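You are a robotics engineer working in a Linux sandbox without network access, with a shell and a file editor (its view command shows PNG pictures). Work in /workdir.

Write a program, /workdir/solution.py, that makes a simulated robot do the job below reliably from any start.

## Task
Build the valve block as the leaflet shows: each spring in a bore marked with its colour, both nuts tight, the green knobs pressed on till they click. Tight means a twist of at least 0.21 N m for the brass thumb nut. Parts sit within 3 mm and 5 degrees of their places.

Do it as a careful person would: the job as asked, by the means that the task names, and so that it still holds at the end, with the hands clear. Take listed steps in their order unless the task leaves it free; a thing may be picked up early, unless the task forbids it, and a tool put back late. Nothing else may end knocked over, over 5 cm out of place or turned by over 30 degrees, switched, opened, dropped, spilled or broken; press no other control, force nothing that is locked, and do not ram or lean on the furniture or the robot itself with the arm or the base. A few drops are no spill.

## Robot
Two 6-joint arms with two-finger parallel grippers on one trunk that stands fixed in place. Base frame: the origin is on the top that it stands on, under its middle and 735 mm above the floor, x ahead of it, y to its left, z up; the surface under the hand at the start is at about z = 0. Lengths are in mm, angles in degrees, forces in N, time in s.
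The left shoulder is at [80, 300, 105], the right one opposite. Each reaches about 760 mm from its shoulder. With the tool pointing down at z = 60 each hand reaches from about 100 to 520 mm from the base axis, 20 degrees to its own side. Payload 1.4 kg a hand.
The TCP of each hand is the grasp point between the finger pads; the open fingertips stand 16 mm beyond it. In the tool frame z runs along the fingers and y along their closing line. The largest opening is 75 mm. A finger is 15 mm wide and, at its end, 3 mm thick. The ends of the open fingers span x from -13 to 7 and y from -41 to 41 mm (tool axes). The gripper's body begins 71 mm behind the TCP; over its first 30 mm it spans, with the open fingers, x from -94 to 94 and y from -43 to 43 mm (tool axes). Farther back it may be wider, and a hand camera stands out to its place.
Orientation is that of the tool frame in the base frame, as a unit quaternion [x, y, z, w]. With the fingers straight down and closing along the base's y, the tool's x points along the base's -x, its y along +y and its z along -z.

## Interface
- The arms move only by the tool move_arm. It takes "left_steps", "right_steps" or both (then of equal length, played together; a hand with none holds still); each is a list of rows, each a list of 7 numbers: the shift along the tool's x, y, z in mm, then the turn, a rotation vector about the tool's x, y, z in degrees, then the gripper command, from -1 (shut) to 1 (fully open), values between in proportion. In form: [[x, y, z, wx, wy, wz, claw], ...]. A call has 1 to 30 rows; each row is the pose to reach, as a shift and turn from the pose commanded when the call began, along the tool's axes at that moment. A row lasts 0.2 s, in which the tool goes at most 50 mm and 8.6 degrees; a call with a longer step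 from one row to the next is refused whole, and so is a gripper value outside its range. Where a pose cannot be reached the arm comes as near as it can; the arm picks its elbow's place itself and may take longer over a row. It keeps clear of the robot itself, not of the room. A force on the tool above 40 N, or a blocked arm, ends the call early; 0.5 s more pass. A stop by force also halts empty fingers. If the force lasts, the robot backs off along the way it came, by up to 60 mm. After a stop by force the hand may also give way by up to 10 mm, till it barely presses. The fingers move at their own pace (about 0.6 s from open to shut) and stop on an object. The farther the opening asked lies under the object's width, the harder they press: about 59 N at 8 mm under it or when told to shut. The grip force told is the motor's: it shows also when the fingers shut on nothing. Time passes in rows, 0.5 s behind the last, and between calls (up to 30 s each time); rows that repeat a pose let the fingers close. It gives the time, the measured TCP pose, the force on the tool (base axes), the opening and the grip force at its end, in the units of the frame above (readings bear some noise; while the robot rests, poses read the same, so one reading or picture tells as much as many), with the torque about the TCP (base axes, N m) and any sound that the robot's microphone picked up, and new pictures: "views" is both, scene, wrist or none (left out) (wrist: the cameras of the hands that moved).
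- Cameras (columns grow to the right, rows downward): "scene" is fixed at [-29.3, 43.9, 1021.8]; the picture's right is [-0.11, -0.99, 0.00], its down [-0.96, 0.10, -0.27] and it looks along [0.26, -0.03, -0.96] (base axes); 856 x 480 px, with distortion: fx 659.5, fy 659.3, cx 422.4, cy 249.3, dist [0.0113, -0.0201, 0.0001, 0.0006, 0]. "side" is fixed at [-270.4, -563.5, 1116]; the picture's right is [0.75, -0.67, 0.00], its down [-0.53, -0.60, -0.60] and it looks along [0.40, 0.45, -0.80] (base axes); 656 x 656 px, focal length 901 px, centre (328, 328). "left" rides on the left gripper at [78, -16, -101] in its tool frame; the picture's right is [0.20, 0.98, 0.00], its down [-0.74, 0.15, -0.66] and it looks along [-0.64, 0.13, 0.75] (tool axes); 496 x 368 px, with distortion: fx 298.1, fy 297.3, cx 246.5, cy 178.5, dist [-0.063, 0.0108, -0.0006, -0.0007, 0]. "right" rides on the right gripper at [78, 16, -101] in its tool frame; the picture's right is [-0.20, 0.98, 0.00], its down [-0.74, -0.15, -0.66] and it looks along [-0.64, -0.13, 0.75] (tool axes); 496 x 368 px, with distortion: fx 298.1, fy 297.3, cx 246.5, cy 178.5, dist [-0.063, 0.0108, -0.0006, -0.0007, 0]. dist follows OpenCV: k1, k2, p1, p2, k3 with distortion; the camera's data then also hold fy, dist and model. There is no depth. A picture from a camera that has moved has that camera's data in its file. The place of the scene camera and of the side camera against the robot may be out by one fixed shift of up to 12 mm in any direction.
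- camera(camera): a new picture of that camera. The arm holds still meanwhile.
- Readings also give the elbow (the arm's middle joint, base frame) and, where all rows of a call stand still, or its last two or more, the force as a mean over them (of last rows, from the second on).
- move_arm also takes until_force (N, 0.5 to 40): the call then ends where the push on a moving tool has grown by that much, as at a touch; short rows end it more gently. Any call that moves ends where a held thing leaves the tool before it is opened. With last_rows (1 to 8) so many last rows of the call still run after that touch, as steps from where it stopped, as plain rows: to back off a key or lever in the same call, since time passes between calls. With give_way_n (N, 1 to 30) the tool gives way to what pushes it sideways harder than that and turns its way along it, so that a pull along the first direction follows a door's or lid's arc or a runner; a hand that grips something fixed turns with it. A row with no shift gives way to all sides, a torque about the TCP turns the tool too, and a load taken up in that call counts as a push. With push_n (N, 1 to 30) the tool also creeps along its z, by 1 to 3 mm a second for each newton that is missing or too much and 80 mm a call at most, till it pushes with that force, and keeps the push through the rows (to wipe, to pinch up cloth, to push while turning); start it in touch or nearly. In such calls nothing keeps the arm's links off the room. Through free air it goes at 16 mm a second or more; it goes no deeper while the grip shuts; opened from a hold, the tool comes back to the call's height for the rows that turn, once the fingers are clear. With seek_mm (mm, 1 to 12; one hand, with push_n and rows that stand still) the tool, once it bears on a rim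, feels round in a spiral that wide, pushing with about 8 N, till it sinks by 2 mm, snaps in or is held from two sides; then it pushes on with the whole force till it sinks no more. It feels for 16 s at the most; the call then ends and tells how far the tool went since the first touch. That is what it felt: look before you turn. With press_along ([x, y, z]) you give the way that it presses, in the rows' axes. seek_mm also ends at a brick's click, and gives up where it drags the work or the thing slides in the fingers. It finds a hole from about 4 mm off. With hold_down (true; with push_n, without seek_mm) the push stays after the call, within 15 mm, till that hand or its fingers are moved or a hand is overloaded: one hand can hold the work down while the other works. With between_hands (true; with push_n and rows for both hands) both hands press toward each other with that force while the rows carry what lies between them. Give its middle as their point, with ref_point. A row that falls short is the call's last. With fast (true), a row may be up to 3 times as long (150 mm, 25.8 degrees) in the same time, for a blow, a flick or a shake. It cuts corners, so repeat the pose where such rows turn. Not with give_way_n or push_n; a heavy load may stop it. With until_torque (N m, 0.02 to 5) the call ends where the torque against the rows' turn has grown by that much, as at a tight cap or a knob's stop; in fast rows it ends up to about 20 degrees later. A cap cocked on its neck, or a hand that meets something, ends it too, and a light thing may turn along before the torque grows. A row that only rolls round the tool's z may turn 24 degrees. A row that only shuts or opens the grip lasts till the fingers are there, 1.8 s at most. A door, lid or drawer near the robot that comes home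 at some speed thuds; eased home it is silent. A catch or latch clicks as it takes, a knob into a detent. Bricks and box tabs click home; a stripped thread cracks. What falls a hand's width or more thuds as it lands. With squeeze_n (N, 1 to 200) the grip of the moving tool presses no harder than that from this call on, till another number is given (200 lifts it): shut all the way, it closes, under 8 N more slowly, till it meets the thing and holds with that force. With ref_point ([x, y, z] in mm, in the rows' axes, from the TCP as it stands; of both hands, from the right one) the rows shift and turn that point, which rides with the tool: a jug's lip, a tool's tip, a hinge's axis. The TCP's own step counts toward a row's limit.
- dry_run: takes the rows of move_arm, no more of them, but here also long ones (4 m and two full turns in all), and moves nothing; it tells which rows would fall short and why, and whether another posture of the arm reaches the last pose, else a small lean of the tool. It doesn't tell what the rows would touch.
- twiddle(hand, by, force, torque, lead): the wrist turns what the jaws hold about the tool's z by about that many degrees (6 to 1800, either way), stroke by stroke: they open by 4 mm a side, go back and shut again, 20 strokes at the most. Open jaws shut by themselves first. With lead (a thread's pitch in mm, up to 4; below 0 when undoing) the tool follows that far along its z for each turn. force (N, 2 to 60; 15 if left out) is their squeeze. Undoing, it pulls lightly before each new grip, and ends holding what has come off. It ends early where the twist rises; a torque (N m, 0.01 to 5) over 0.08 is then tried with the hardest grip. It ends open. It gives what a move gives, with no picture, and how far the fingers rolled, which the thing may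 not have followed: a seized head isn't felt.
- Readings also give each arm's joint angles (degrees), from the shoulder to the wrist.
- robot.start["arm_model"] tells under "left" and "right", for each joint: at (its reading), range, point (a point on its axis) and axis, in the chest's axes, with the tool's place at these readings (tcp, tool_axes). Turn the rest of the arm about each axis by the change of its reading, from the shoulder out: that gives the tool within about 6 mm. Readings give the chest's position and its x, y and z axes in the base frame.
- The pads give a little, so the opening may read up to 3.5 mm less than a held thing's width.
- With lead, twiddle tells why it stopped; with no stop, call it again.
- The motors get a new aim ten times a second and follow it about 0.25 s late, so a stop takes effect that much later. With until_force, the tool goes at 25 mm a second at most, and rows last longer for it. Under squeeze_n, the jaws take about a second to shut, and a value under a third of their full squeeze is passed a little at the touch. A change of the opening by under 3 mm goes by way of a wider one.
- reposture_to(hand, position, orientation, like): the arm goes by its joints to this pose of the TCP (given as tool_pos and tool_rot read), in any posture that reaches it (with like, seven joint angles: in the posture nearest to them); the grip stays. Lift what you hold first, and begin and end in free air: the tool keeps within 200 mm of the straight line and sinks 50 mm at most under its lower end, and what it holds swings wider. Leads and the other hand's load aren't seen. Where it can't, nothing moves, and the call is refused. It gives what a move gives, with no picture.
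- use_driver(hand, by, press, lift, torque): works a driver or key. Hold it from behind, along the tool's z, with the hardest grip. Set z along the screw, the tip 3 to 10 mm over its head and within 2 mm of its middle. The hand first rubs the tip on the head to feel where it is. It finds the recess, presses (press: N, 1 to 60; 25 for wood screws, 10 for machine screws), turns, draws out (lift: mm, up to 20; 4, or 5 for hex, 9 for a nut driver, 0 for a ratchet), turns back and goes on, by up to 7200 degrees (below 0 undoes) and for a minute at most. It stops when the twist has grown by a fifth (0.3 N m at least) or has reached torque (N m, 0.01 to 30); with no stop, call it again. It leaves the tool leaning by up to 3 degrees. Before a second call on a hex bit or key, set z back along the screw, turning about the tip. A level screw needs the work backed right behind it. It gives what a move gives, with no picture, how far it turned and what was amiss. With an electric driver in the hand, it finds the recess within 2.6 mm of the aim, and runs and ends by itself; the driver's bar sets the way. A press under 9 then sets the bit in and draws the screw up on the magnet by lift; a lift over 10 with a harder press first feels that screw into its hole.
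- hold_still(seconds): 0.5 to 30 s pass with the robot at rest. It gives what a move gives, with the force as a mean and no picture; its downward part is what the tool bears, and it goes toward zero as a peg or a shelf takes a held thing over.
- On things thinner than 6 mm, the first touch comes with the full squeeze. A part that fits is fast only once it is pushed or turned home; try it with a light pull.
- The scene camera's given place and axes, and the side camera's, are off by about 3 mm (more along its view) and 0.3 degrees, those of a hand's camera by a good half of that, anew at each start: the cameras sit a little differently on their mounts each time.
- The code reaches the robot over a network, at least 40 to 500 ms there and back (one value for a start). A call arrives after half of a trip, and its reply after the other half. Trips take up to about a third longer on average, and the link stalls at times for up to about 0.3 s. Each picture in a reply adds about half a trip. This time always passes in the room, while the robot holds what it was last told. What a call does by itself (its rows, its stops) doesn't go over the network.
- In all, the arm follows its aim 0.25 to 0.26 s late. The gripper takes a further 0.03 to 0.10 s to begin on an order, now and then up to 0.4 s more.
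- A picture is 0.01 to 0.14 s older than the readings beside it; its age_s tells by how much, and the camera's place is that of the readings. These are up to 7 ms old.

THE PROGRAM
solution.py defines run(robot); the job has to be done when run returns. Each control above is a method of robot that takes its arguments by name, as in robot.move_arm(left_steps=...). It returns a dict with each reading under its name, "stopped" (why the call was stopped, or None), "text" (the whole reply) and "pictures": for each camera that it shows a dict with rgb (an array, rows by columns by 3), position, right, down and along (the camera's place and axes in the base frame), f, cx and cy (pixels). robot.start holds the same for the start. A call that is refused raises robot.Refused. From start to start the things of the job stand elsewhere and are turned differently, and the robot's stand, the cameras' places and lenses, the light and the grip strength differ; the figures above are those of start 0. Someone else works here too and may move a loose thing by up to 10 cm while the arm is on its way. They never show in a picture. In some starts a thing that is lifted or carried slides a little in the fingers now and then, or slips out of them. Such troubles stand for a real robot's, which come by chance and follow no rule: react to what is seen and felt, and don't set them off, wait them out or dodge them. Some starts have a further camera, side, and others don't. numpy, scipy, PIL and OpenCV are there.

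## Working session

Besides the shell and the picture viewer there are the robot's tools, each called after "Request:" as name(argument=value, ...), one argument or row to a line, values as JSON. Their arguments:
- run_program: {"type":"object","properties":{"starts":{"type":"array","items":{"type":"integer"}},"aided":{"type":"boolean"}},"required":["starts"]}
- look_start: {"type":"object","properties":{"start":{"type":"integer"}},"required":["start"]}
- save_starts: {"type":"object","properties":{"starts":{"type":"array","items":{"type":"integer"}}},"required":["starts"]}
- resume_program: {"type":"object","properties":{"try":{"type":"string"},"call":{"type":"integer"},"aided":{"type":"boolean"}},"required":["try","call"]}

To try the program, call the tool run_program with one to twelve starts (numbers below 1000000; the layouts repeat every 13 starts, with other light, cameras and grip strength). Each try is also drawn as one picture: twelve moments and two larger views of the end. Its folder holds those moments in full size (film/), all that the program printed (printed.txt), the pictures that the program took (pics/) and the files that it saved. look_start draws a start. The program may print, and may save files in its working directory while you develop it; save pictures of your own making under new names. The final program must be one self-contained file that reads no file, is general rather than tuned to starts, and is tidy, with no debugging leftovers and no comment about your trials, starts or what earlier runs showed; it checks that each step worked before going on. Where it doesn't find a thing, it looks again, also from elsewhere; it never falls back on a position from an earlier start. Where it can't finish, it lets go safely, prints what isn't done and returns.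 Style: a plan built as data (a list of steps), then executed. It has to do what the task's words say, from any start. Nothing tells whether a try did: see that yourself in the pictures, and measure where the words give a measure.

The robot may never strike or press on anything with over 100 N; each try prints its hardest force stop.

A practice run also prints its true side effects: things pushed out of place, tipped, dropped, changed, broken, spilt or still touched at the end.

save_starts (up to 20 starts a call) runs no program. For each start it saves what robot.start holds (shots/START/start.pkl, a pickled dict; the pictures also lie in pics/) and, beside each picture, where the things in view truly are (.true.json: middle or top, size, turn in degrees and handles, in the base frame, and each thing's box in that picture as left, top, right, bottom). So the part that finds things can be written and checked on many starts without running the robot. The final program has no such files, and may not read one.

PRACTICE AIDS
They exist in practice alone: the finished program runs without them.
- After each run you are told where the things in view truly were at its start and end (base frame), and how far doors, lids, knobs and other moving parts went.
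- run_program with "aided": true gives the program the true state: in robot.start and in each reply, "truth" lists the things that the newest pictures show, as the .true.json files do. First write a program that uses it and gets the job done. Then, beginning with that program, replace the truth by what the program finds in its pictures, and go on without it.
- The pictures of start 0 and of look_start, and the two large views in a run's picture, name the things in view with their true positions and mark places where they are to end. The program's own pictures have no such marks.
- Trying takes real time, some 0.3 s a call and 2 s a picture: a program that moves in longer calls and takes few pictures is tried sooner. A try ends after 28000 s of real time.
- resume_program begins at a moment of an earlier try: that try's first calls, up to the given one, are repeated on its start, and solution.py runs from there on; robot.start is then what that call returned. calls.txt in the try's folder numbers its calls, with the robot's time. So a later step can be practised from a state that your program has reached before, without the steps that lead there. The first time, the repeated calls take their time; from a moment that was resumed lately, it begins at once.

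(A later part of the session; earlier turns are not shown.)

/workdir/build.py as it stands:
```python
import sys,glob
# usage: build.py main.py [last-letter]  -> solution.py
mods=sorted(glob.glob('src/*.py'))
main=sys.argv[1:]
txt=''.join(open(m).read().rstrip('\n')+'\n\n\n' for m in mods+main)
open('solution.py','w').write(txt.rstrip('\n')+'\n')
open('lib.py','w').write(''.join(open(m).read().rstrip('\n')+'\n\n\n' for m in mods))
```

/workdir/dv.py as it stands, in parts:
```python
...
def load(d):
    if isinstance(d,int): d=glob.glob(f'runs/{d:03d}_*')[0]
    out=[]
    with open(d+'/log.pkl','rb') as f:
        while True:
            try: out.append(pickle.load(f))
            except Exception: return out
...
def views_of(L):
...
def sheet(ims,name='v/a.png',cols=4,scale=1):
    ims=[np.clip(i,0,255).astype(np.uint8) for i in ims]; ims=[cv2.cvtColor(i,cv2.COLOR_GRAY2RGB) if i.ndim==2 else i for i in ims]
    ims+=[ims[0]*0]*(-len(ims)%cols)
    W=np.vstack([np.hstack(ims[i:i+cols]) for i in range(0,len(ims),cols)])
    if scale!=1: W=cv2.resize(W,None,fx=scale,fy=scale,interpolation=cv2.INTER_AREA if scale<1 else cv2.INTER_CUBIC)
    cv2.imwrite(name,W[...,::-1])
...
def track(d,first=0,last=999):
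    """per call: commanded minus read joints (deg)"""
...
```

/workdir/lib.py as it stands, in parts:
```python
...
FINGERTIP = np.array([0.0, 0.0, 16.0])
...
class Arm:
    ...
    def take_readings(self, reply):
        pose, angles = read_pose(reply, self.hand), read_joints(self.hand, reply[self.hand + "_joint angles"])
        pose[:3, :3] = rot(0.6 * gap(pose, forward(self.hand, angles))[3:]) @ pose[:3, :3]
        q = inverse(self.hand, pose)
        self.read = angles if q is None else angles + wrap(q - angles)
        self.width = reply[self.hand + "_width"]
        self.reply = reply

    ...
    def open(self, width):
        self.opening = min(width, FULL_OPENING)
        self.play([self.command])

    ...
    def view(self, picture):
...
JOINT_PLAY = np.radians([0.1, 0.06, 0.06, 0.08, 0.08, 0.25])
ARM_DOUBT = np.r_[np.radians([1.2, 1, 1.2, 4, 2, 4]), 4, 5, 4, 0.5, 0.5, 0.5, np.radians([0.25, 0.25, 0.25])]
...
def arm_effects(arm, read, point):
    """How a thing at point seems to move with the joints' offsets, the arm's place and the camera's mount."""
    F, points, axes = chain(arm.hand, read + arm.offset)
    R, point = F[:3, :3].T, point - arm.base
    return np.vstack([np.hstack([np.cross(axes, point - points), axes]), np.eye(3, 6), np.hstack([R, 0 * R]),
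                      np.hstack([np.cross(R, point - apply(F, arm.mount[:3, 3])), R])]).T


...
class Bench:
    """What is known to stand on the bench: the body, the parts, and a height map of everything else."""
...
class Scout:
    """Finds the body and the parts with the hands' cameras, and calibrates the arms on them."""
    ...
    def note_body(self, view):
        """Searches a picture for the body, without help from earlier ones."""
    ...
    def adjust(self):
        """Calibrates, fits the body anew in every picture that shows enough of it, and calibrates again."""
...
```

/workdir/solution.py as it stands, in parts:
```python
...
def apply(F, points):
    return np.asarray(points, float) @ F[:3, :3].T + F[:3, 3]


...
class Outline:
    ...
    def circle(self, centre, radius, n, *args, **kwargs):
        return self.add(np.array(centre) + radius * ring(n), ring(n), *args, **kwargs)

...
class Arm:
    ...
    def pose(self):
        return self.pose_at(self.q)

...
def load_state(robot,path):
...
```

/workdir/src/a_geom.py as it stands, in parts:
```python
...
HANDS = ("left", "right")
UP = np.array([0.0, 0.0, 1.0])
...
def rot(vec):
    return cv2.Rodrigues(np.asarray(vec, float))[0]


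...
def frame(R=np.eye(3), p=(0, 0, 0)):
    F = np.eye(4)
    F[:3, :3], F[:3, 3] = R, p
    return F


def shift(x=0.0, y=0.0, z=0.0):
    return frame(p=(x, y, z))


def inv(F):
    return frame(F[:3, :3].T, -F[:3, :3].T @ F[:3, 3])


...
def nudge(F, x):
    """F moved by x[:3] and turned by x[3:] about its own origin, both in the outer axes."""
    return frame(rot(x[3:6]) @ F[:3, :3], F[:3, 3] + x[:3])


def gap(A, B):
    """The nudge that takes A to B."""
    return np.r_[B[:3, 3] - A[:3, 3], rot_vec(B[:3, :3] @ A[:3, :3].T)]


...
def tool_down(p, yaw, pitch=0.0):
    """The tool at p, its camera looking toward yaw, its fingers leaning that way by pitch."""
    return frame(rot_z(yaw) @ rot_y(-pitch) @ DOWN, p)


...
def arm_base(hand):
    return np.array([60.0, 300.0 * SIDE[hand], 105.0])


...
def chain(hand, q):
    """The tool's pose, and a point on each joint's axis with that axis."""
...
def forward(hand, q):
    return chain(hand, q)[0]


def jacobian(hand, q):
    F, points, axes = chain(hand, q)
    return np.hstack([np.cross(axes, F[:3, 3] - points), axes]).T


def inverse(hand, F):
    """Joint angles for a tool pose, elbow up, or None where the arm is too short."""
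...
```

Request:
run_program(
  starts=[2,11,15],
)

```text
start 2: the program crashed; ended at 198 s after 55 calls; force stops 1, the hardest at 40 N; side effects: none; picture: runs/013_start2/film.png
truly, at the start (base frame, mm): valve liner middle [194.0, 35.0, 22.0], turned 84.0 degrees; valve spring middle [248.0, -204.0, 29.0], turned -91.0 degrees; valve spool middle [301.0, -165.0, 37.0], turned -91.0 degrees; valve liner middle [209.0, 164.0, 22.0], turned 97.0 degrees; valve spring middle [249.0, -164.0, 29.0], turned -91.0 degrees; valve spool middle [300.0, -205.0, 37.0], turned -91.0 degrees; valve liner middle [322.0, 37.0, 22.0], turned -25.0 degrees; valve spring middle [248.0, -244.0, 29.0], turned -91.0 degrees; valve spool middle [300.0, -245.0, 37.0], turned -91.0 degrees; valve liner middle [420.0, 58.0, 22.0], turned 78.0 degrees; valve spring middle [247.0, -284.0, 29.0], turned -91.0 degrees; valve spool middle [299.0, -285.0, 37.0], turned -91.0 degrees; fibre gasket middle [315.0, 262.0, 15.0], turned -85.0 degrees; valve cover middle [418.0, -101.0, 6.0], turned -77.0 degrees; spool knob middle [329.0, -44.0, 8.0], turned -169.0 degrees; spool knob middle [496.0, -324.0, 8.0], turned 12.0 degrees
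truly, at the end (base frame, mm): valve liner middle [194.0, 35.0, 22.0], turned 84.0 degrees; valve spring middle [248.0, -204.0, 29.0], turned -91.0 degrees; valve spool middle [301.0, -165.0, 37.0], turned -91.0 degrees; valve liner middle [209.0, 164.0, 22.0], turned 97.0 degrees; valve spring middle [249.0, -164.0, 29.0], turned -91.0 degrees; valve spool middle [300.0, -205.0, 37.0], turned -91.0 degrees; valve liner middle [322.0, 37.0, 22.0], turned -25.0 degrees; valve spring middle [248.0, -244.0, 29.0], turned -91.0 degrees; valve spool middle [300.0, -245.0, 37.0], turned -91.0 degrees; valve liner middle [395.0, 59.0, 12.0], turned 133.0 degrees; valve spring middle [247.0, -284.0, 29.0], turned -91.0 degrees; valve spool middle [299.0, -285.0, 37.0], turned -91.0 degrees; fibre gasket middle [315.0, 262.0, 15.0], turned -85.0 degrees; valve cover middle [418.0, -101.0, 6.0], turned -77.0 degrees; spool knob middle [329.0, -44.0, 8.0], turned -169.0 degrees; spool knob middle [496.0, -324.0, 8.0], turned 12.0 degrees
Traceback (most recent call last):
  File "solution.py", line 1618, in run
    robot=Logged(robot); sc=survey(robot); b=sc.bench; save_state(sc,robot,'survey'); h=Handler(sc)
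                            ~~~~~~^^^^^^^
  File "solution.py", line 1571, in survey
    if sc.calibrated(a): sc.feel_bench(a)
                         ~~~~~~~~~~~~~^^^
  File "solution.py", line 1329, in feel_bench
    arm.follow(arm.line(shift(z=-depth) @ F, 4.0))
    ~~~~~~~~~~^^^^^^^^^^^^^^^^^^^^^^^^^^^^^^^^^^^^
  File "solution.py", line 673, in follow
    reply = self.play(aims, look, **options)
  File "solution.py", line 651, in play
    raise Trouble("the %s arm was stopped: %s" % (self.hand, reply["stopped"] or "out of reach"))
<run_path>.Trouble: the left arm was stopped: stopped in row 11 (left hand): the force on the tool passed its limit at 40 N (the readings are from after the stop); the commanded pose is now the measured one

start 11: the program crashed; ended at 346 s after 118 calls; force stops 0; side effects: none; picture: runs/013_start11/film.png
truly, at the start (base frame, mm): valve liner middle [113.0, 455.0, 22.0], turned 57.0 degrees; valve spring middle [234.0, -125.0, 29.0], turned -90.0 degrees; valve spool middle [286.0, -85.0, 37.0], turned -90.0 degrees; valve liner middle [337.0, 150.0, 22.0], turned 81.0 degrees; valve spring middle [234.0, -85.0, 29.0], turned -90.0 degrees; valve spool middle [286.0, -125.0, 37.0], turned -90.0 degrees; valve liner middle [399.0, 141.0, 22.0], turned 137.0 degrees; valve spring middle [234.0, -165.0, 29.0], turned -90.0 degrees; valve spool middle [286.0, -165.0, 37.0], turned -90.0 degrees; valve liner middle [345.0, 84.0, 22.0], turned 134.0 degrees; valve spring middle [234.0, -205.0, 29.0], turned -90.0 degrees; valve spool middle [286.0, -205.0, 37.0], turned -90.0 degrees; fibre gasket middle [351.0, 327.0, 15.0], turned -94.0 degrees; valve cover middle [265.0, 351.0, 6.0], turned 88.0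 degrees; spool knob middle [365.0, -240.0, 8.0], turned 21.0 degrees; spool knob middle [400.0, -104.0, 8.0], turned 51.0 degrees
truly, at the end (base frame, mm): valve liner middle [260.0, 119.0, 30.0], turned 57.0 degrees; valve spring middle [234.0, -125.0, 29.0], turned -90.0 degrees; valve spool middle [286.0, -85.0, 37.0], turned -90.0 degrees; valve liner middle [320.0, 124.0, 22.0], turned 78.0 degrees; valve spring middle [234.0, -85.0, 29.0], turned -90.0 degrees; valve spool middle [286.0, -125.0, 37.0], turned -90.0 degrees; valve liner middle [260.0, 81.0, 30.0], turned 158.0 degrees; valve spring middle [234.0, -165.0, 29.0], turned -90.0 degrees; valve spool middle [286.0, -165.0, 37.0], turned -90.0 degrees; valve liner middle [260.0, 43.0, 30.0], turned 172.0 degrees; valve spring middle [234.0, -205.0, 29.0], turned -90.0 degrees; valve spool middle [286.0, -205.0, 37.0], turned -90.0 degrees; fibre gasket middle [351.0, 327.0, 15.0], turned -94.0 degrees; valve cover middle [265.0, 351.0, 6.0], turned 88.0 degrees; spool knob middle [365.0, -240.0, 8.0], turned 21.0 degrees; spool knob middle [400.0, -104.0, 8.0], turned 51.0 degrees
0.02  0.16] [-0.01  0.04 -0.  ] w 23.6
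  body 1.0 245 [ 0.47 -0.6  -0.41] [-0.23  0.6  -0.08]
  grip 0.79 65 [-0.05 -0.    0.04] [-0.   -0.02  0.  ] w 23.6
  body 1.0 243 [ 0.68 -0.93 -0.2 ] [-0.22  0.66 -0.04]
  over miss [-0.4   0.29  2.03] -0.013914700715132632
  peck 0 [ 0.3   0.31 -6.17] [1.3, -2.0, -0.8]
  deep [ -0.85  -0.5  -21.6 ] [-1.7, 1.9, -1.2]
liner -19.0 [0.   0.65 0.16]
   left [398. 140.   0.] pitch 0 yaw [-20.     0.07]
  sight liner 0.97 96 [ 1.31  0.95 -0.16] [-0.08  0.14  0.  ]
  down miss [ 0.52  0.33 -1.44] [-0.14  0.39  0.04]
  width 23.8 54.8 [ 0.53  0.33 -1.43]
  grip 0.77 64 [-0.19 -0.17  0.24] [-0.01  0.13  0.  ] w 23.8
  grip 0.86 71 [ 0.01 -0.02  0.11] [ 0.02  0.09 -0.  ] w 23.8
  body 1.0 245 [ 0.56 -0.75 -0.14] [-0.15  0.69 -0.03]
  grip 0.83 69 [-0.04  0.    0.03] [ 0.01  0.   -0.  ] w 23.8
  body 1.0 245 [ 1.33 -0.34 -0.06] [-0.17  0.7   0.12]
  over miss [ 0.48  0.54 -0.43] 0.5234461999063488
  peck 0 [-0.18  0.18 -6.59] [-0.5, 0.1, 0.8]
  deep [ -0.06  -0.59 -22.28] [-0.4, 0.3, 0.4]
liner 19.0 [0.   0.16]
   left [112. 456.   0.] pitch 8 yaw [0.   0.07]
  sight liner 0.66 62 [ 0.72 -0.39  0.38] [-0.08  0.23  0.  ]
  down miss [0.37 0.28 1.98] [-0.05 -0.12 -0.13]
  width 24.0 55.0 [0.37 0.09 1.96]
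  grip 0.71 57 [ 0.02  0.32 -0.77] [0.12 0.79 0.01] w 24.0
  grip 0.78 62 [ 0.41  0.05 -0.4 ] [0.05 0.31 0.  ] w 24.0
  body 1.0 239 [-0.08  0.12  0.65] [-0.06  0.64  0.09]
  grip 0.72 58 [ 0.07 -0.   -0.08] [0.01 0.06 0.  ] w 24.0
  body 1.0 241 [0.27 0.1  0.32] [-0.03  0.71  0.11]
  over miss [-0.24 -0.1  -2.51] -0.19681580573510782
  peck 0 [ 1.32 -0.4  -4.45] [2.7, 0.1, 4.1]
  deep [  0.1    0.54 -21.61] [0.2, 0.4, 0.0]
liner 57.0 [0.]
Traceback (most recent call last):
  File "solution.py", line 1621, in run
    simple(h,name,i%4,foot,depth,lead)
    ~~~~~~^^^^^^^^^^^^^^^^^^^^^^^^^^^^
  File "solution.py", line 1611, in simple
    arm,p,seat=fetch(h,name,x,depth); seen=h.enter(arm,seat,lead); g=arm.grip
               ~~~~~^^^^^^^^^^^^^^^^
  File "solution.py", line 1601, in fetch
    _,arm,grip,pick,put=plan; print('  ',arm.hand,p.pose[:3,3],'pitch',round(np.degrees(tilt_of(grip))),'yaw',np.degrees([yaw_of(pick),yaw_of(put)]))
    ^^^^^^^^^^^^^^^^^^^
ValueError: not enough values to unpack (expected 5, got 1)

start 15: the program crashed; ended at 334 s after 113 calls; force stops 0; side effects: none; picture: runs/013_start15/film.png
truly, at the start (base frame, mm): valve liner middle [194.0, 35.0, 22.0], turned 84.0 degrees; valve spring middle [248.0, -204.0, 29.0], turned -91.0 degrees; valve spool middle [301.0, -165.0, 37.0], turned -91.0 degrees; valve liner middle [209.0, 164.0, 22.0], turned 97.0 degrees; valve spring middle [249.0, -164.0, 29.0], turned -91.0 degrees; valve spool middle [300.0, -205.0, 37.0], turned -91.0 degrees; valve liner middle [322.0, 37.0, 22.0], turned -25.0 degrees; valve spring middle [248.0, -244.0, 29.0], turned -91.0 degrees; valve spool middle [300.0, -245.0, 37.0], turned -91.0 degrees; valve liner middle [420.0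, 58.0, 22.0], turned 78.0 degrees; valve spring middle [247.0, -284.0, 29.0], turned -91.0 degrees; valve spool middle [299.0, -285.0, 37.0], turned -91.0 degrees; fibre gasket middle [315.0, 262.0, 15.0], turned -85.0 degrees; valve cover middle [418.0, -101.0, 6.0], turned -77.0 degrees; spool knob middle [329.0, -44.0, 8.0], turned -169.0 degrees; spool knob middle [496.0, -324.0, 8.0], turned 12.0 degrees
truly, at the end (base frame, mm): valve liner middle [260.0, -57.0, 30.0], turned -6.0 degrees; valve spring middle [248.0, -204.0, 29.0], turned -91.0 degrees; valve spool middle [301.0, -165.0, 37.0], turned -91.0 degrees; valve liner middle [260.0, 19.0, 30.0], turned 126.0 degrees; valve spring middle [249.0, -164.0, 29.0], turned -91.0 degrees; valve spool middle [300.0, -205.0, 37.0], turned -91.0 degrees; valve liner middle [260.0, -19.0, 30.0], turned -5.0 degrees; valve spring middle [248.0, -244.0, 29.0], turned -91.0 degrees; valve spool middle [300.0, -245.0, 37.0], turned -91.0 degrees; valve liner middle [420.0, 58.0, 22.0], turned 79.0 degrees; valve spring middle [247.0, -284.0, 29.0], turned -91.0 degrees; valve spool middle [299.0, -285.0, 37.0], turned -91.0 degrees; fibre gasket middle [315.0, 262.0, 15.0], turned -85.0 degrees; valve cover middle [418.0, -101.0, 6.0], turned -77.0 degrees; spool knob middle [329.0, -44.0, 8.0], turned -169.0 degrees; spool knob middle [496.0, -324.0, 8.0], turned 12.0 degrees
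15] [ 0.01  0.   -0.  ] w 23.7
  body 1.0 250 [-0.66 -0.62  0.31] [-0.03  0.11 -0.05]
  grip 0.71 59 [-0.04  0.02 -0.03] [ 0.   -0.04 -0.  ] w 23.7
  body 1.0 250 [ 0.34 -0.77  0.34] [-0.04  0.05 -0.09]
  over miss [ 0.45 -0.2   1.35] -0.19147077815553998
  peck 0 [ 0.06  0.18 -9.66] [1.5, 1.5, 0.0]
  deep [  0.24  -0.26 -21.97] [0.7, 1.2, 0.3]
liner -19.0 [0.61 0.53 0.  ]
   right [322.  36.   0.] pitch 0 yaw [-20.    -0.24]
  sight liner 0.9 87 [1.07 0.61 0.16] [0.03 0.06 0.  ]
  down miss [ 0.12  0.17 -1.96] [-0.15  0.21 -0.06]
  width 24.0 46.3 [-0.18  0.27 -1.76]
  grip 0.74 63 [ 0.01  0.01 -0.19] [ 0.05 -0.02 -0.  ] w 24.0
  grip 0.78 66 [ 0.2  -0.07 -0.11] [0.   0.06 0.  ] w 24.0
  body 1.0 247 [-1.41  0.24  0.37] [0.01 0.08 0.17]
  grip 0.79 67 [-0.06 -0.   -0.01] [-0.   -0.04 -0.  ] w 24.0
  body 1.0 244 [-0.83 -0.    0.35] [-0.    0.11  0.04]
  over miss [0.28 0.37 2.68] -0.06356822992624717
  peck 0 [ 0.21  0.12 -9.38] [1.0, 2.0, -0.1]
  deep [ -0.31   0.21 -21.48] [-0.3, -0.8, -0.1]
liner 19.0 [0.59 0.  ]
   left [210. 164.   0.] pitch 8 yaw [-40.   -10.24]
  sight liner 0.92 94 [-2.27 -0.46  0.15] [-0.03  0.08  0.  ]
  down miss [ 0.85 -0.36 -0.45] [-0.18 -0.04 -0.21]
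  width 23.9 46.1 [ 0.29 -0.73 -0.41]
  grip 0.82 71 [-0.32 -0.39  0.  ] [-0.09  0.17  0.01] w 23.9
  grip 0.78 68 [ 0.02 -0.07  0.05] [-0.01  0.01  0.  ] w 23.9
  body 1.0 250 [-0.27  0.01  0.86] [-0.5   0.28  0.2 ]
  grip 0.77 67 [ 0.05  0.   -0.04] [ 0.    0.02 -0.  ] w 23.9
  body 1.0 250 [-0.11  0.3   0.58] [-0.49  0.31  0.07]
  over miss [-0.11  0.39  0.85] 0.07750618429406425
  peck 0 [-0.65 -0.27 -7.67] [2.2, -4.3, -0.3]
  deep [ -0.01  -0.04 -21.69] [0.9, -0.5, 0.9]
liner 57.0 [0.]
Traceback (most recent call last):
  File "solution.py", line 1621, in run
    simple(h,name,i%4,foot,depth,lead)
    ~~~~~~^^^^^^^^^^^^^^^^^^^^^^^^^^^^
  File "solution.py", line 1611, in simple
    arm,p,seat=fetch(h,name,x,depth); seen=h.enter(arm,seat,lead); g=arm.grip
               ~~~~~^^^^^^^^^^^^^^^^
  File "solution.py", line 1601, in fetch
    _,arm,grip,pick,put=plan; print('  ',arm.hand,p.pose[:3,3],'pitch',round(np.degrees(tilt_of(grip))),'yaw',np.degrees([yaw_of(pick),yaw_of(put)]))
    ^^^^^^^^^^^^^^^^^^^
ValueError: not enough values to unpack (expected 5, got 1)
```

```bash
cd /workdir && cat >> dv.py <<'E'
def chart_image(b,zoom=3,x0=-130,x1=640,y0=-720,y1=720):
    H=b.height; im=np.zeros(H.shape+(3,),np.uint8); im[:]=(90,90,90); im[b.bare]=(200,180,140); im[H==20]=(150,80,40)
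    m=(H>0)&(H!=20); im[m]=np.c_[np.clip(H[m]*2,0,255),0*H[m],np.full(m.sum(),120)]
    im=np.ascontiguousarray(cv2.resize(im,None,fx=zoom,fy=zoom,interpolation=cv2.INTER_NEAREST))
    px=lambda p:(int((p[1]-b.grid.low[1])/5*zoom+zoom/2),int((p[0]-b.grid.low[0])/5*zoom+zoom/2))
    C={'liner':(255,255,255),'red spring':(255,0,0),'blue spring':(0,0,255),'spool':(255,200,0),'nut':(255,255,0),'knob':(0,200,0),'gasket':(255,100,0),'cover':(0,255,255)}
    for p in b.parts+[b.body]:
        k=getattr(p,'kind',None)
        if k and k.steps: cv2.circle(im,px(p.pose[:3,3]),int(k.radius/5*zoom),C[k.name],-1)
        else: cv2.polylines(im,[np.array([px(apply(p.pose,(x,y,0))) for x,y in((116,25),(116,-25),(-116,-25),(-116,25))])],True,C[k.name] if k else (0,0,0),2)
    a,c=px((x0,y0)),px((x1,y1)); return im[a[1]:c[1],a[0]:c[0]][::-1,::-1]
E
python3 - <<'E'
from solution import *
import dv
ims=[dv.chart_image(load_state(None,f).bench) for f in ('runs/011_start3/state_survey.pkl','runs/013_start11/state_liner.pkl'.replace('liner','survey'),'runs/013_start15/state_survey.pkl','runs/011_start2/state_survey.pkl')]
dv.sheet(ims,cols=2)
E
grep -h touch runs/013_start*/printed.txt; head -20 runs/013_start11/printed.txt | tail -9; python3 -c "
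from dv import *
track('runs/013_start2',50)
L=load('runs/013_start2')
for n in (53,54,55): print(L[n][2]['left_tool_pos'],L[n][2]['left_ft_force'])"
```

```text
  touch left [143.65 547.94   4.46]
  touch left [445.01 349.94  -0.36]
  touch left [194.68 101.41   1.31]
  touch left [ 122.64 -176.85    6.8 ]
  touch right [ 419.31 -324.5    -2.72]
  touch right [419.38 -48.96  -1.04]
  touch right [ 144.91 -151.13    1.08]
  touch right [193.57  99.97   3.52]
touch after [ 2.44 -3.49 -0.28  2.81 -2.24 -0.18  0.24  4.27]
  touch left [194.89 -24.99   2.  ]
  touch left [423.42  72.22  45.21]
  touch left [219.28 225.    -0.01]
  touch left [419.33 299.87  -0.11]
  touch right [ 219.46 -374.64   -1.12]
  touch right [ 495.4  -424.87   -0.52]
  touch right [ 343.73 -123.84   -0.9 ]
  touch right [169.4   74.79   0.95]
touch after [ 1.59 44.84 -0.17 -0.48 -0.32 -0.26 -0.46  1.28]
   left [336. 148.   0.] pitch 0 yaw [-30.     0.07]
  sight liner 0.05 5 [2.72 0.72 0.01] [-0.  0. -0.]
the liner is not where it was
[(0.3803771436214447, np.float64(274.0), np.float64(204.0)), (0.35904237627983093, np.float64(292.0), np.float64(76.0))]
liner -57.0 [0.   0.64 0.64 0.15]
   left [344.  84.   0.] pitch 0 yaw [-40.     0.07]
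  sight liner 0.9 89 [ 0.59 -1.4  -0.18] [-0.06  0.16  0.  ]
  down miss [ 0.15 -0.8  -0.54] [ 0.04 -0.3  -0.03]
  width 23.7 55.0 [-0.54 -0.91 -0.33]
50 l 6 t178.8 moved [  9.56  -6.64   4.69  -4.05 -10.83 -22.84] lag [ 0.24 -0.13  0.24 -0.32 -0.07 -0.18] w 2.3 
51 l 6 t181.0 moved [ 12.51  -1.49   1.13  -0.21 -13.47 -23.63] lag [ 0.25 -0.16  0.16 -0.37 -0.24 -0.52] w 2.3 
52 l 6 t183.3 moved [ 11.72   4.8   -3.43   3.29 -12.51 -24.44] lag [ 0.18 -0.27 -0.13  0.2  -0.09 -0.21] w 2.3 
53 l 9 t193.6 moved [  2.87  64.56 -57.99  16.94  17.78 -32.33] lag [ 0.22  1.82  1.29 -1.62 -0.14 -0.42] w 0.0 
54 l 11 t197.0 moved [ 0.67 -0.07  7.   -8.37  2.5  -0.51] lag [-0.45  2.31 -0.05  1.02 -3.3   0.08] w 0.0 stopped in row 11 (left hand): the force on the tool passed its limit at 40 N (the readings are from after the stop); the commanded pose is now the measured one
[430.4, 89.7, 54.9] [0.1, -0.4, 7.6]
[441.7, 96.8, 25.6] [-3.1, 2.4, -0.3]
[441.7, 97.1, 25.8] [-0.7, 0.8, -0.1]
```

View /workdir/v/a.png

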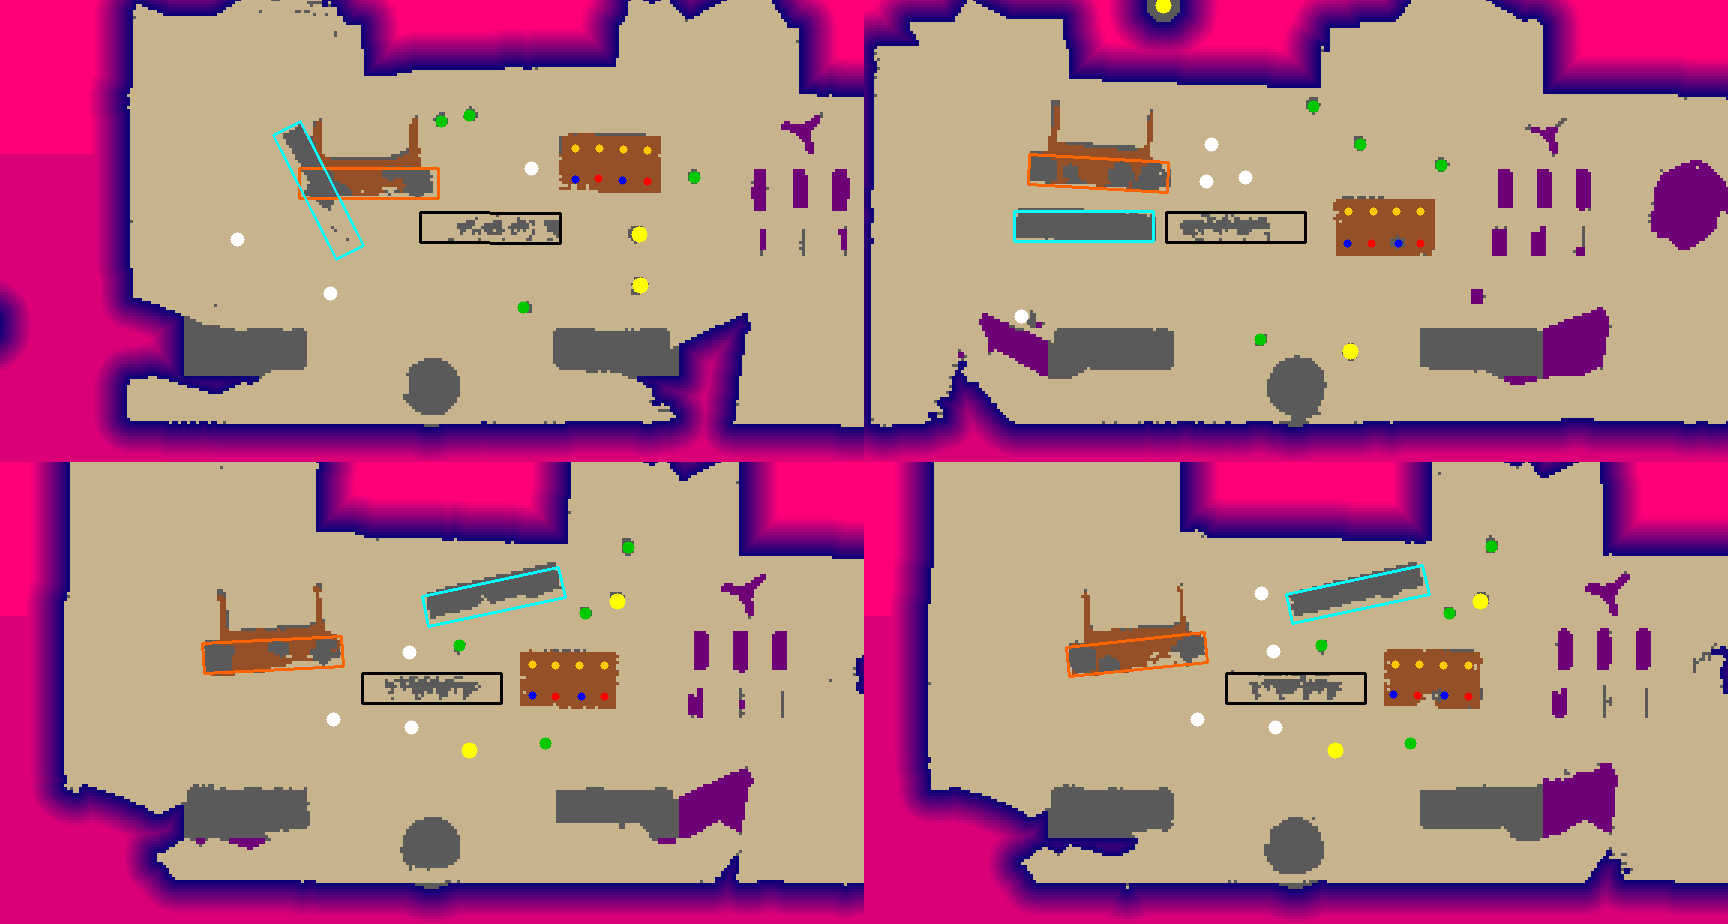

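```bash
cd /workdir && grep -n "\.base\b" src/*.py dv.py exp/dev.py t11.py t12.py | cut -c1-170; python3 - <<'E'
import pickle
for s in range(13):
    d=pickle.load(open(f'shots/{s}/start.pkl','rb')); print(s,d['chest position'],d['chest axes'][2],end='; ')
E
cat t11.py t12.py | head -50
```

```text
src/d_arm.py:16:        self.offset, self.base = np.zeros(6), np.zeros(3)
src/d_arm.py:50:        return shift(*self.base) @ forward(self.hand, q)
src/d_arm.py:54:        q = inverse(self.hand, shift(*-self.base) @ F)
src/f_calibrate.py:19:    R, point = F[:3, :3].T, point - arm.base
src/f_calibrate.py:33:    return W, -W @ np.r_[arm.offset, arm.base, gap(arm.first_mount, arm.mount)]
src/f_calibrate.py:65:            arm.offset, arm.base, arm.mount = arm.offset + change[:6], arm.base + change[6:9], nudge(arm.mount, change[9:])
src/i_bench.py:72:        P = np.vstack([apply(F, balls[:, :3]), links[:, :3] + arm.base])
src/i_bench.py:76:        own = distances(P[:len(balls)] - arm.base, own_solids(arm.hand, q)) - balls[:, 3]
t12.py:24:        print(s,len(S),B[:2,3],round(np.degrees(yaw_of(B)),1),'res',e.std(0),*[f'{np.degrees(a.offset).round(1)}{a.base.round()}' for a in arms.values()])
0 [0.0, 0.0, 104.8] [0.0, 0.0, 1.0]; 1 [0.2, -0.0, 104.9] [0.0, 0.0, 1.0]; 2 [0.1, -0.0, 105.0] [0.0, 0.0, 1.0]; 3 [-0.0, -0.0, 105.1] [0.0, 0.0, 1.0]; 4 [0.1, 0.0, 105.2] [0.0, 0.0, 1.0]; 5 [0.0, 0.1, 104.8] [0.0, 0.0, 1.0]; 6 [-0.1, 0.0, 105.0] [0.0, 0.0, 1.0]; 7 [0.1, 0.2, 105.0] [0.0, 0.0, 1.0]; 8 [-0.1, 0.0, 105.1] [0.0, 0.0, 1.0]; 9 [0.1, -0.0, 105.1] [0.0, 0.0, 1.0]; 10 [-0.2, 0.0, 105.0] [0.0, 0.0, 1.0]; 11 [-0.1, 0.1, 104.9] [0.0, 0.0, 1.0]; 12 [-0.2, -0.0, 105.1] [0.0, 0.0, 1.0]; from dv import *
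def survey(s): return views_of(load('runs/007_start0' if s==0 else f'runs/008_start{s}'))
if __name__=='__main__':
  for s in range(13):
    arms,V=survey(s); t=time.time(); out=[]
    for i,v in enumerate(V):
        b=search_body(v)
        if b: f,c=b; out.append(f"{i}:{f.pose[:3,3].round().astype(int)}y{np.degrees(yaw_of(f.pose)):.0f} {f.count} {''.join(x[0] for x in c)}")
    print(s,round(time.time()-t,1),' | '.join(out))
from t11 import *
import json
def truth(s): return json.load(open(glob.glob(f'shots/{s}/pics/*scene*.true.json')[0]))['things']
class T: pass
def calibrated(s,verbose=False):
    arms,V=survey(s); S=[];B=T()
    for i,v in enumerate(V):
        b=search_body(v)
        if b:
            f,c=b
            if f.pose[1,0]<0: f.pose=f.pose@frame(rot_z(np.pi)); c=c[::-1]
            S.append(Sighting(v,B,f)); B.pose=frame(rot_z(yaw_of(f.pose)),(*f.pose[:2,3],BODY_HEIGHT))
    calibrate(arms,S)
    for it in range(2):
        S=[]
        for v in V:
            replace_view(v); f=fit_outline(v,body_outline(c),B.pose,(8,8,8,.03,.03,.03))
            if f.count>50 and f.share>.6: S.append(Sighting(v,B,f))
        calibrate(arms,S)
    for v in V: replace_view(v)
    B=B.pose
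    if verbose:
        e=np.array([gap(B,x.view.pose@x.seen) for x in S])*[1,1,1,57,57,57]
        print(s,len(S),B[:2,3],round(np.degrees(yaw_of(B)),1),'res',e.std(0),*[f'{np.degrees(a.offset).round(1)}{a.base.round()}' for a in arms.values()])
    return arms,V,B,c
if __name__=='__main__':
  ims=[]
  for s in range(13):
    arms,V,B,c=calibrated(s,True)
    if s%2==0:
      for t in [t for t in truth(s) if 'liner' in t['name']][:2]:
        x,y,_=t['centre']; vs=[v for v in V if v.sees(v.project(np.array([x,y,44.])))]
        row=[ortho([v],x-30,x+30,y-30,y+30,44,.6) for v in vs[:12]]; ims+=row+[np.zeros((100,100,3))]*(12-len(row))
  sheet(ims,cols=12)
```

```bash
cd /workdir && python3 build.py && cat > t31.py <<'E'
from dv import *
import re
def data(d):
    L=load(d); arms,V=views_of(L); b=Bench(arms); sc=Scout(b)
    sc.views=V
    for v in V[:52]: sc.note_body(v)
    sc.adjust(); sc.adjust()
    T=[]
    for n,(name,kw,r) in enumerate(L):
        if name=='move_arm' and kw['views']=='none' and n>40:
            h='left' if 'left_steps' in kw else 'right'; a=arms[h]; a.take_readings(r); z=apply(a.pose,FINGERTIP)[2]
            if r[h+'_width']<2 and z<10: T.append((a,a.read))
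    return arms,sc,T
def model(a,p,read):
    q=read+p[:6]; F,pts,ax=chain(a.hand,q); c=.5*(pts[4]+F[:3,3]); rad=lambda k:np.cross(c-pts[k],-UP)@ax[k]/300
    q=q+np.r_[0,p[17]*rad(1),p[18]*rad(2),p[19]*rad(3),p[19]*rad(4),0]
    o=arm_base(a.hand)
    return frame(rot((p[15],p[16],0)),o+p[6:9])@shift(*-o)@forward(a.hand,q)
for d in ('runs/013_start11','runs/013_start15','runs/011_start2','runs/011_start3'):
    arms,sc,T=data(d); B=sc.bench.body.pose; S=sc.sightings; print(d,len(S),len(T))
    W=[]
    for s in S:
        seen=s.view.pose@s.seen; R=np.kron(np.eye(2),s.view.pose[:3,:3]); e=arm_effects(s.view.arm,s.view.read,seen[:3,3])
        W.append(np.linalg.cholesky(np.linalg.inv(R@s.doubt@R.T+e[:,:6]*JOINT_PLAY**2@e[:,:6].T+np.diag([.05]*3+[1e-6]*3))).T)
    for name,extra in (('none',[1e-6]*5),('tilt',[.02,.02,1e-6,1e-6,1e-6]),('flex',[1e-6,1e-6,.03,.03,.03]),('both',[.02,.02,.03,.03,.03])):
        def res(x,parts=False):
            P=dict(zip(HANDS,x[:40].reshape(2,20))); Bx=nudge(B,np.r_[x[40:42],0,0,0,x[42]]); out=[]; pr=[]
            for s,w in zip(S,W):
                a=s.view.arm; p=P[a.hand]; out.append(w@gap(model(a,p,s.view.read)@nudge(a.first_mount,p[9:15])@s.seen,Bx))
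            t=np.array([apply(model(a,P[a.hand],r),FINGERTIP)[2] for a,r in T])
            for h,p in P.items():
                J=jacobian(h,inverse(h,tool_down(arm_base(h)+(320,0,0),0.)))[:3]; v=p.copy(); v[6:9]+=J@p[:6]; pr.append(v/np.r_[ARM_DOUBT,extra])
            if parts: return np.array(out),t,P,Bx
            return np.r_[np.ravel(out),t/.4,np.ravel(pr)]
        x0=np.r_[np.ravel([np.r_[a.offset,a.base,gap(a.first_mount,a.mount),[0]*5] for a in arms.values()]),0,0,0]
        r=least_squares(res,x0,loss='soft_l1',f_scale=2.5,x_scale='jac',max_nfev=12); o,t,P,Bx=res(r.x,True)
        print(' ',name,'cost %.0f'%r.cost,'rms %.2f'%o.std(),'touch',t,'B',Bx[:2,3]); print('       ',*[np.degrees(p[15:]) for p in P.values()],*[p[9:12] for p in P.values()])
E
time python3 t31.py
```

```text
runs/013_start11 30 9
  none cost 175 rms 0.99 touch [ 2.17 -2.59 -0.7   4.61 -1.79 -2.09 -0.02  0.5   4.43] B [260.49  98.99]
        [ 0. -0.  0.  0. -0.] [-0. -0.  0.  0.  0.] [ 1.85 -0.37 -0.41] [0.35 0.17 0.09]
  tilt cost 43 rms 0.62 touch [-0.15  0.27 -0.55  0.26  0.2  -0.09  0.07 -0.06 -0.08] B [261.27  99.82]
        [-0.12 -1.26  0.    0.    0.  ] [-0.01 -1.25  0.    0.    0.  ] [ 0.33 -0.12  0.15] [ 0.14  0.   -0.4 ]
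  flex cost 145 rms 0.89 touch [ 2.4  -3.96 -0.29  1.01 -0.95 -1.25 -0.36  0.44  4.38] B [260.5   97.93]
        [ 0.   -0.    1.03  0.02  0.39] [-0.   -0.    1.02  0.2   2.07] [ 1.25 -0.67 -0.58] [0.06 0.61 0.41]
  both cost 30 rms 0.51 touch [-0.02  0.04  0.05 -0.13  0.21 -0.08 -0.08 -0.08  0.04] B [261.21  99.13]
        [-0.18 -1.24  0.49  0.05  1.51] [ 0.13 -1.32  0.56 -0.02  1.68] [ 0.24 -0.32  0.16] [-0.01  0.28 -0.09]
runs/013_start15 39 7
  none cost 112 rms 0.97 touch [ 1.54 -0.18 -0.94 -0.45 -0.56 -0.67  1.05] B [260.52  -0.96]
        [ 0. -0.  0.  0. -0.] [-0. -0.  0.  0.  0.] [ 0.24 -0.08  0.21] [0.45 0.08 0.4 ]
  tilt cost 87 rms 0.90 touch [-0.05  0.03  0.4  -0.42  0.34 -0.55 -0.11] B [260.51  -1.13]
        [ 0.41 -0.11  0.    0.   -0.  ] [-0.07 -0.3   0.    0.    0.  ] [ 0.21 -0.   -0.36] [0.39 0.05 0.07]
  flex cost 101 rms 0.90 touch [ 1.37  0.13 -1.26 -0.18 -0.88 -0.28  1.16] B [259.94  -1.58]
        [ 0.   -0.    0.29  0.75 -0.72] [-0.   -0.    0.38 -0.29  1.53] [ 0.02 -0.15 -0.12] [0.38 0.16 0.65]
  both cost 73 rms 0.82 touch [-0.12  0.33  0.19 -0.17  0.04 -0.   -0.13] B [260.87  -1.5 ]
        [ 0.39 -0.15  0.37  0.34 -0.4 ] [-0.04 -0.39  0.43 -0.33  1.8 ] [-0.1  -0.09 -0.53] [0.28 0.12 0.34]
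runs/011_start2 66 2
  none cost 158 rms 0.94 touch [-0.09  0.16] B [260.91  -1.15]
        [ 0. -0.  0.  0. -0.] [-0. -0.  0.  0.  0.] [ 0.49 -0.18  0.75] [ 0.43  0.13 -0.47]
  tilt cost 129 rms 0.85 touch [ 0.22 -0.19] B [260.79  -1.37]
        [ 0.75 -0.32  0.   -0.   -0.  ] [-0.18 -0.38  0.    0.    0.  ] [ 0.27 -0.05 -0.06] [ 0.23  0.09 -1.04]
  flex cost 145 rms 0.90 touch [-0.12 -0.08] B [259.01  -1.46]
        [ 0.   -0.    0.46  0.9  -0.62] [-0.   -0.    0.42  0.26  0.97] [ 0.21 -0.19  0.54] [0.31 0.16 0.16]
  both cost 118 rms 0.82 touch [0.14 0.08] B [261.16  -1.54]
        [ 0.67 -0.36  0.38  0.27 -0.2 ] [-0.1  -0.48  0.29 -0.35  1.68] [ 0.06 -0.07 -0.1 ] [ 0.23  0.13 -0.33]
runs/011_start3 52 2
  none cost 131 rms 0.92 touch [-0.75 -0.62] B [259.21 -99.18]
        [ 0. -0.  0.  0.  0.] [-0. -0.  0.  0.  0.] [-0.27  0.09  1.22] [0.7  0.24 0.15]
  tilt cost 64 rms 0.62 touch [ 0.01 -0.7 ] B [260.22 -99.07]
        [ 0.74 -1.3   0.    0.    0.  ] [-0.23 -0.94 -0.    0.    0.  ] [-0.31  0.05 -0.21] [ 0.13  0.22 -0.65]
  flex cost 116 rms 0.85 touch [-1.04 -0.37] B [257.44 -98.14]
        [ 0.   -0.    0.69  0.41  1.69] [-0.   -0.    0.56  0.68  0.96] [-0.38 -0.06  1.5 ] [0.65 0.3  0.55]
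  both cost 48 rms 0.54 touch [-0.05 -0.03] B [259.98 -98.89]
        [ 0.45 -1.38  0.43  0.42  2.  ] [-0.1  -1.07  0.29 -0.05  1.84] [-0.27 -0.03 -0.04] [ 0.22  0.23 -0.1 ]
real	1m40.369s
user	1m48.299s
sys	0m1.240s
```

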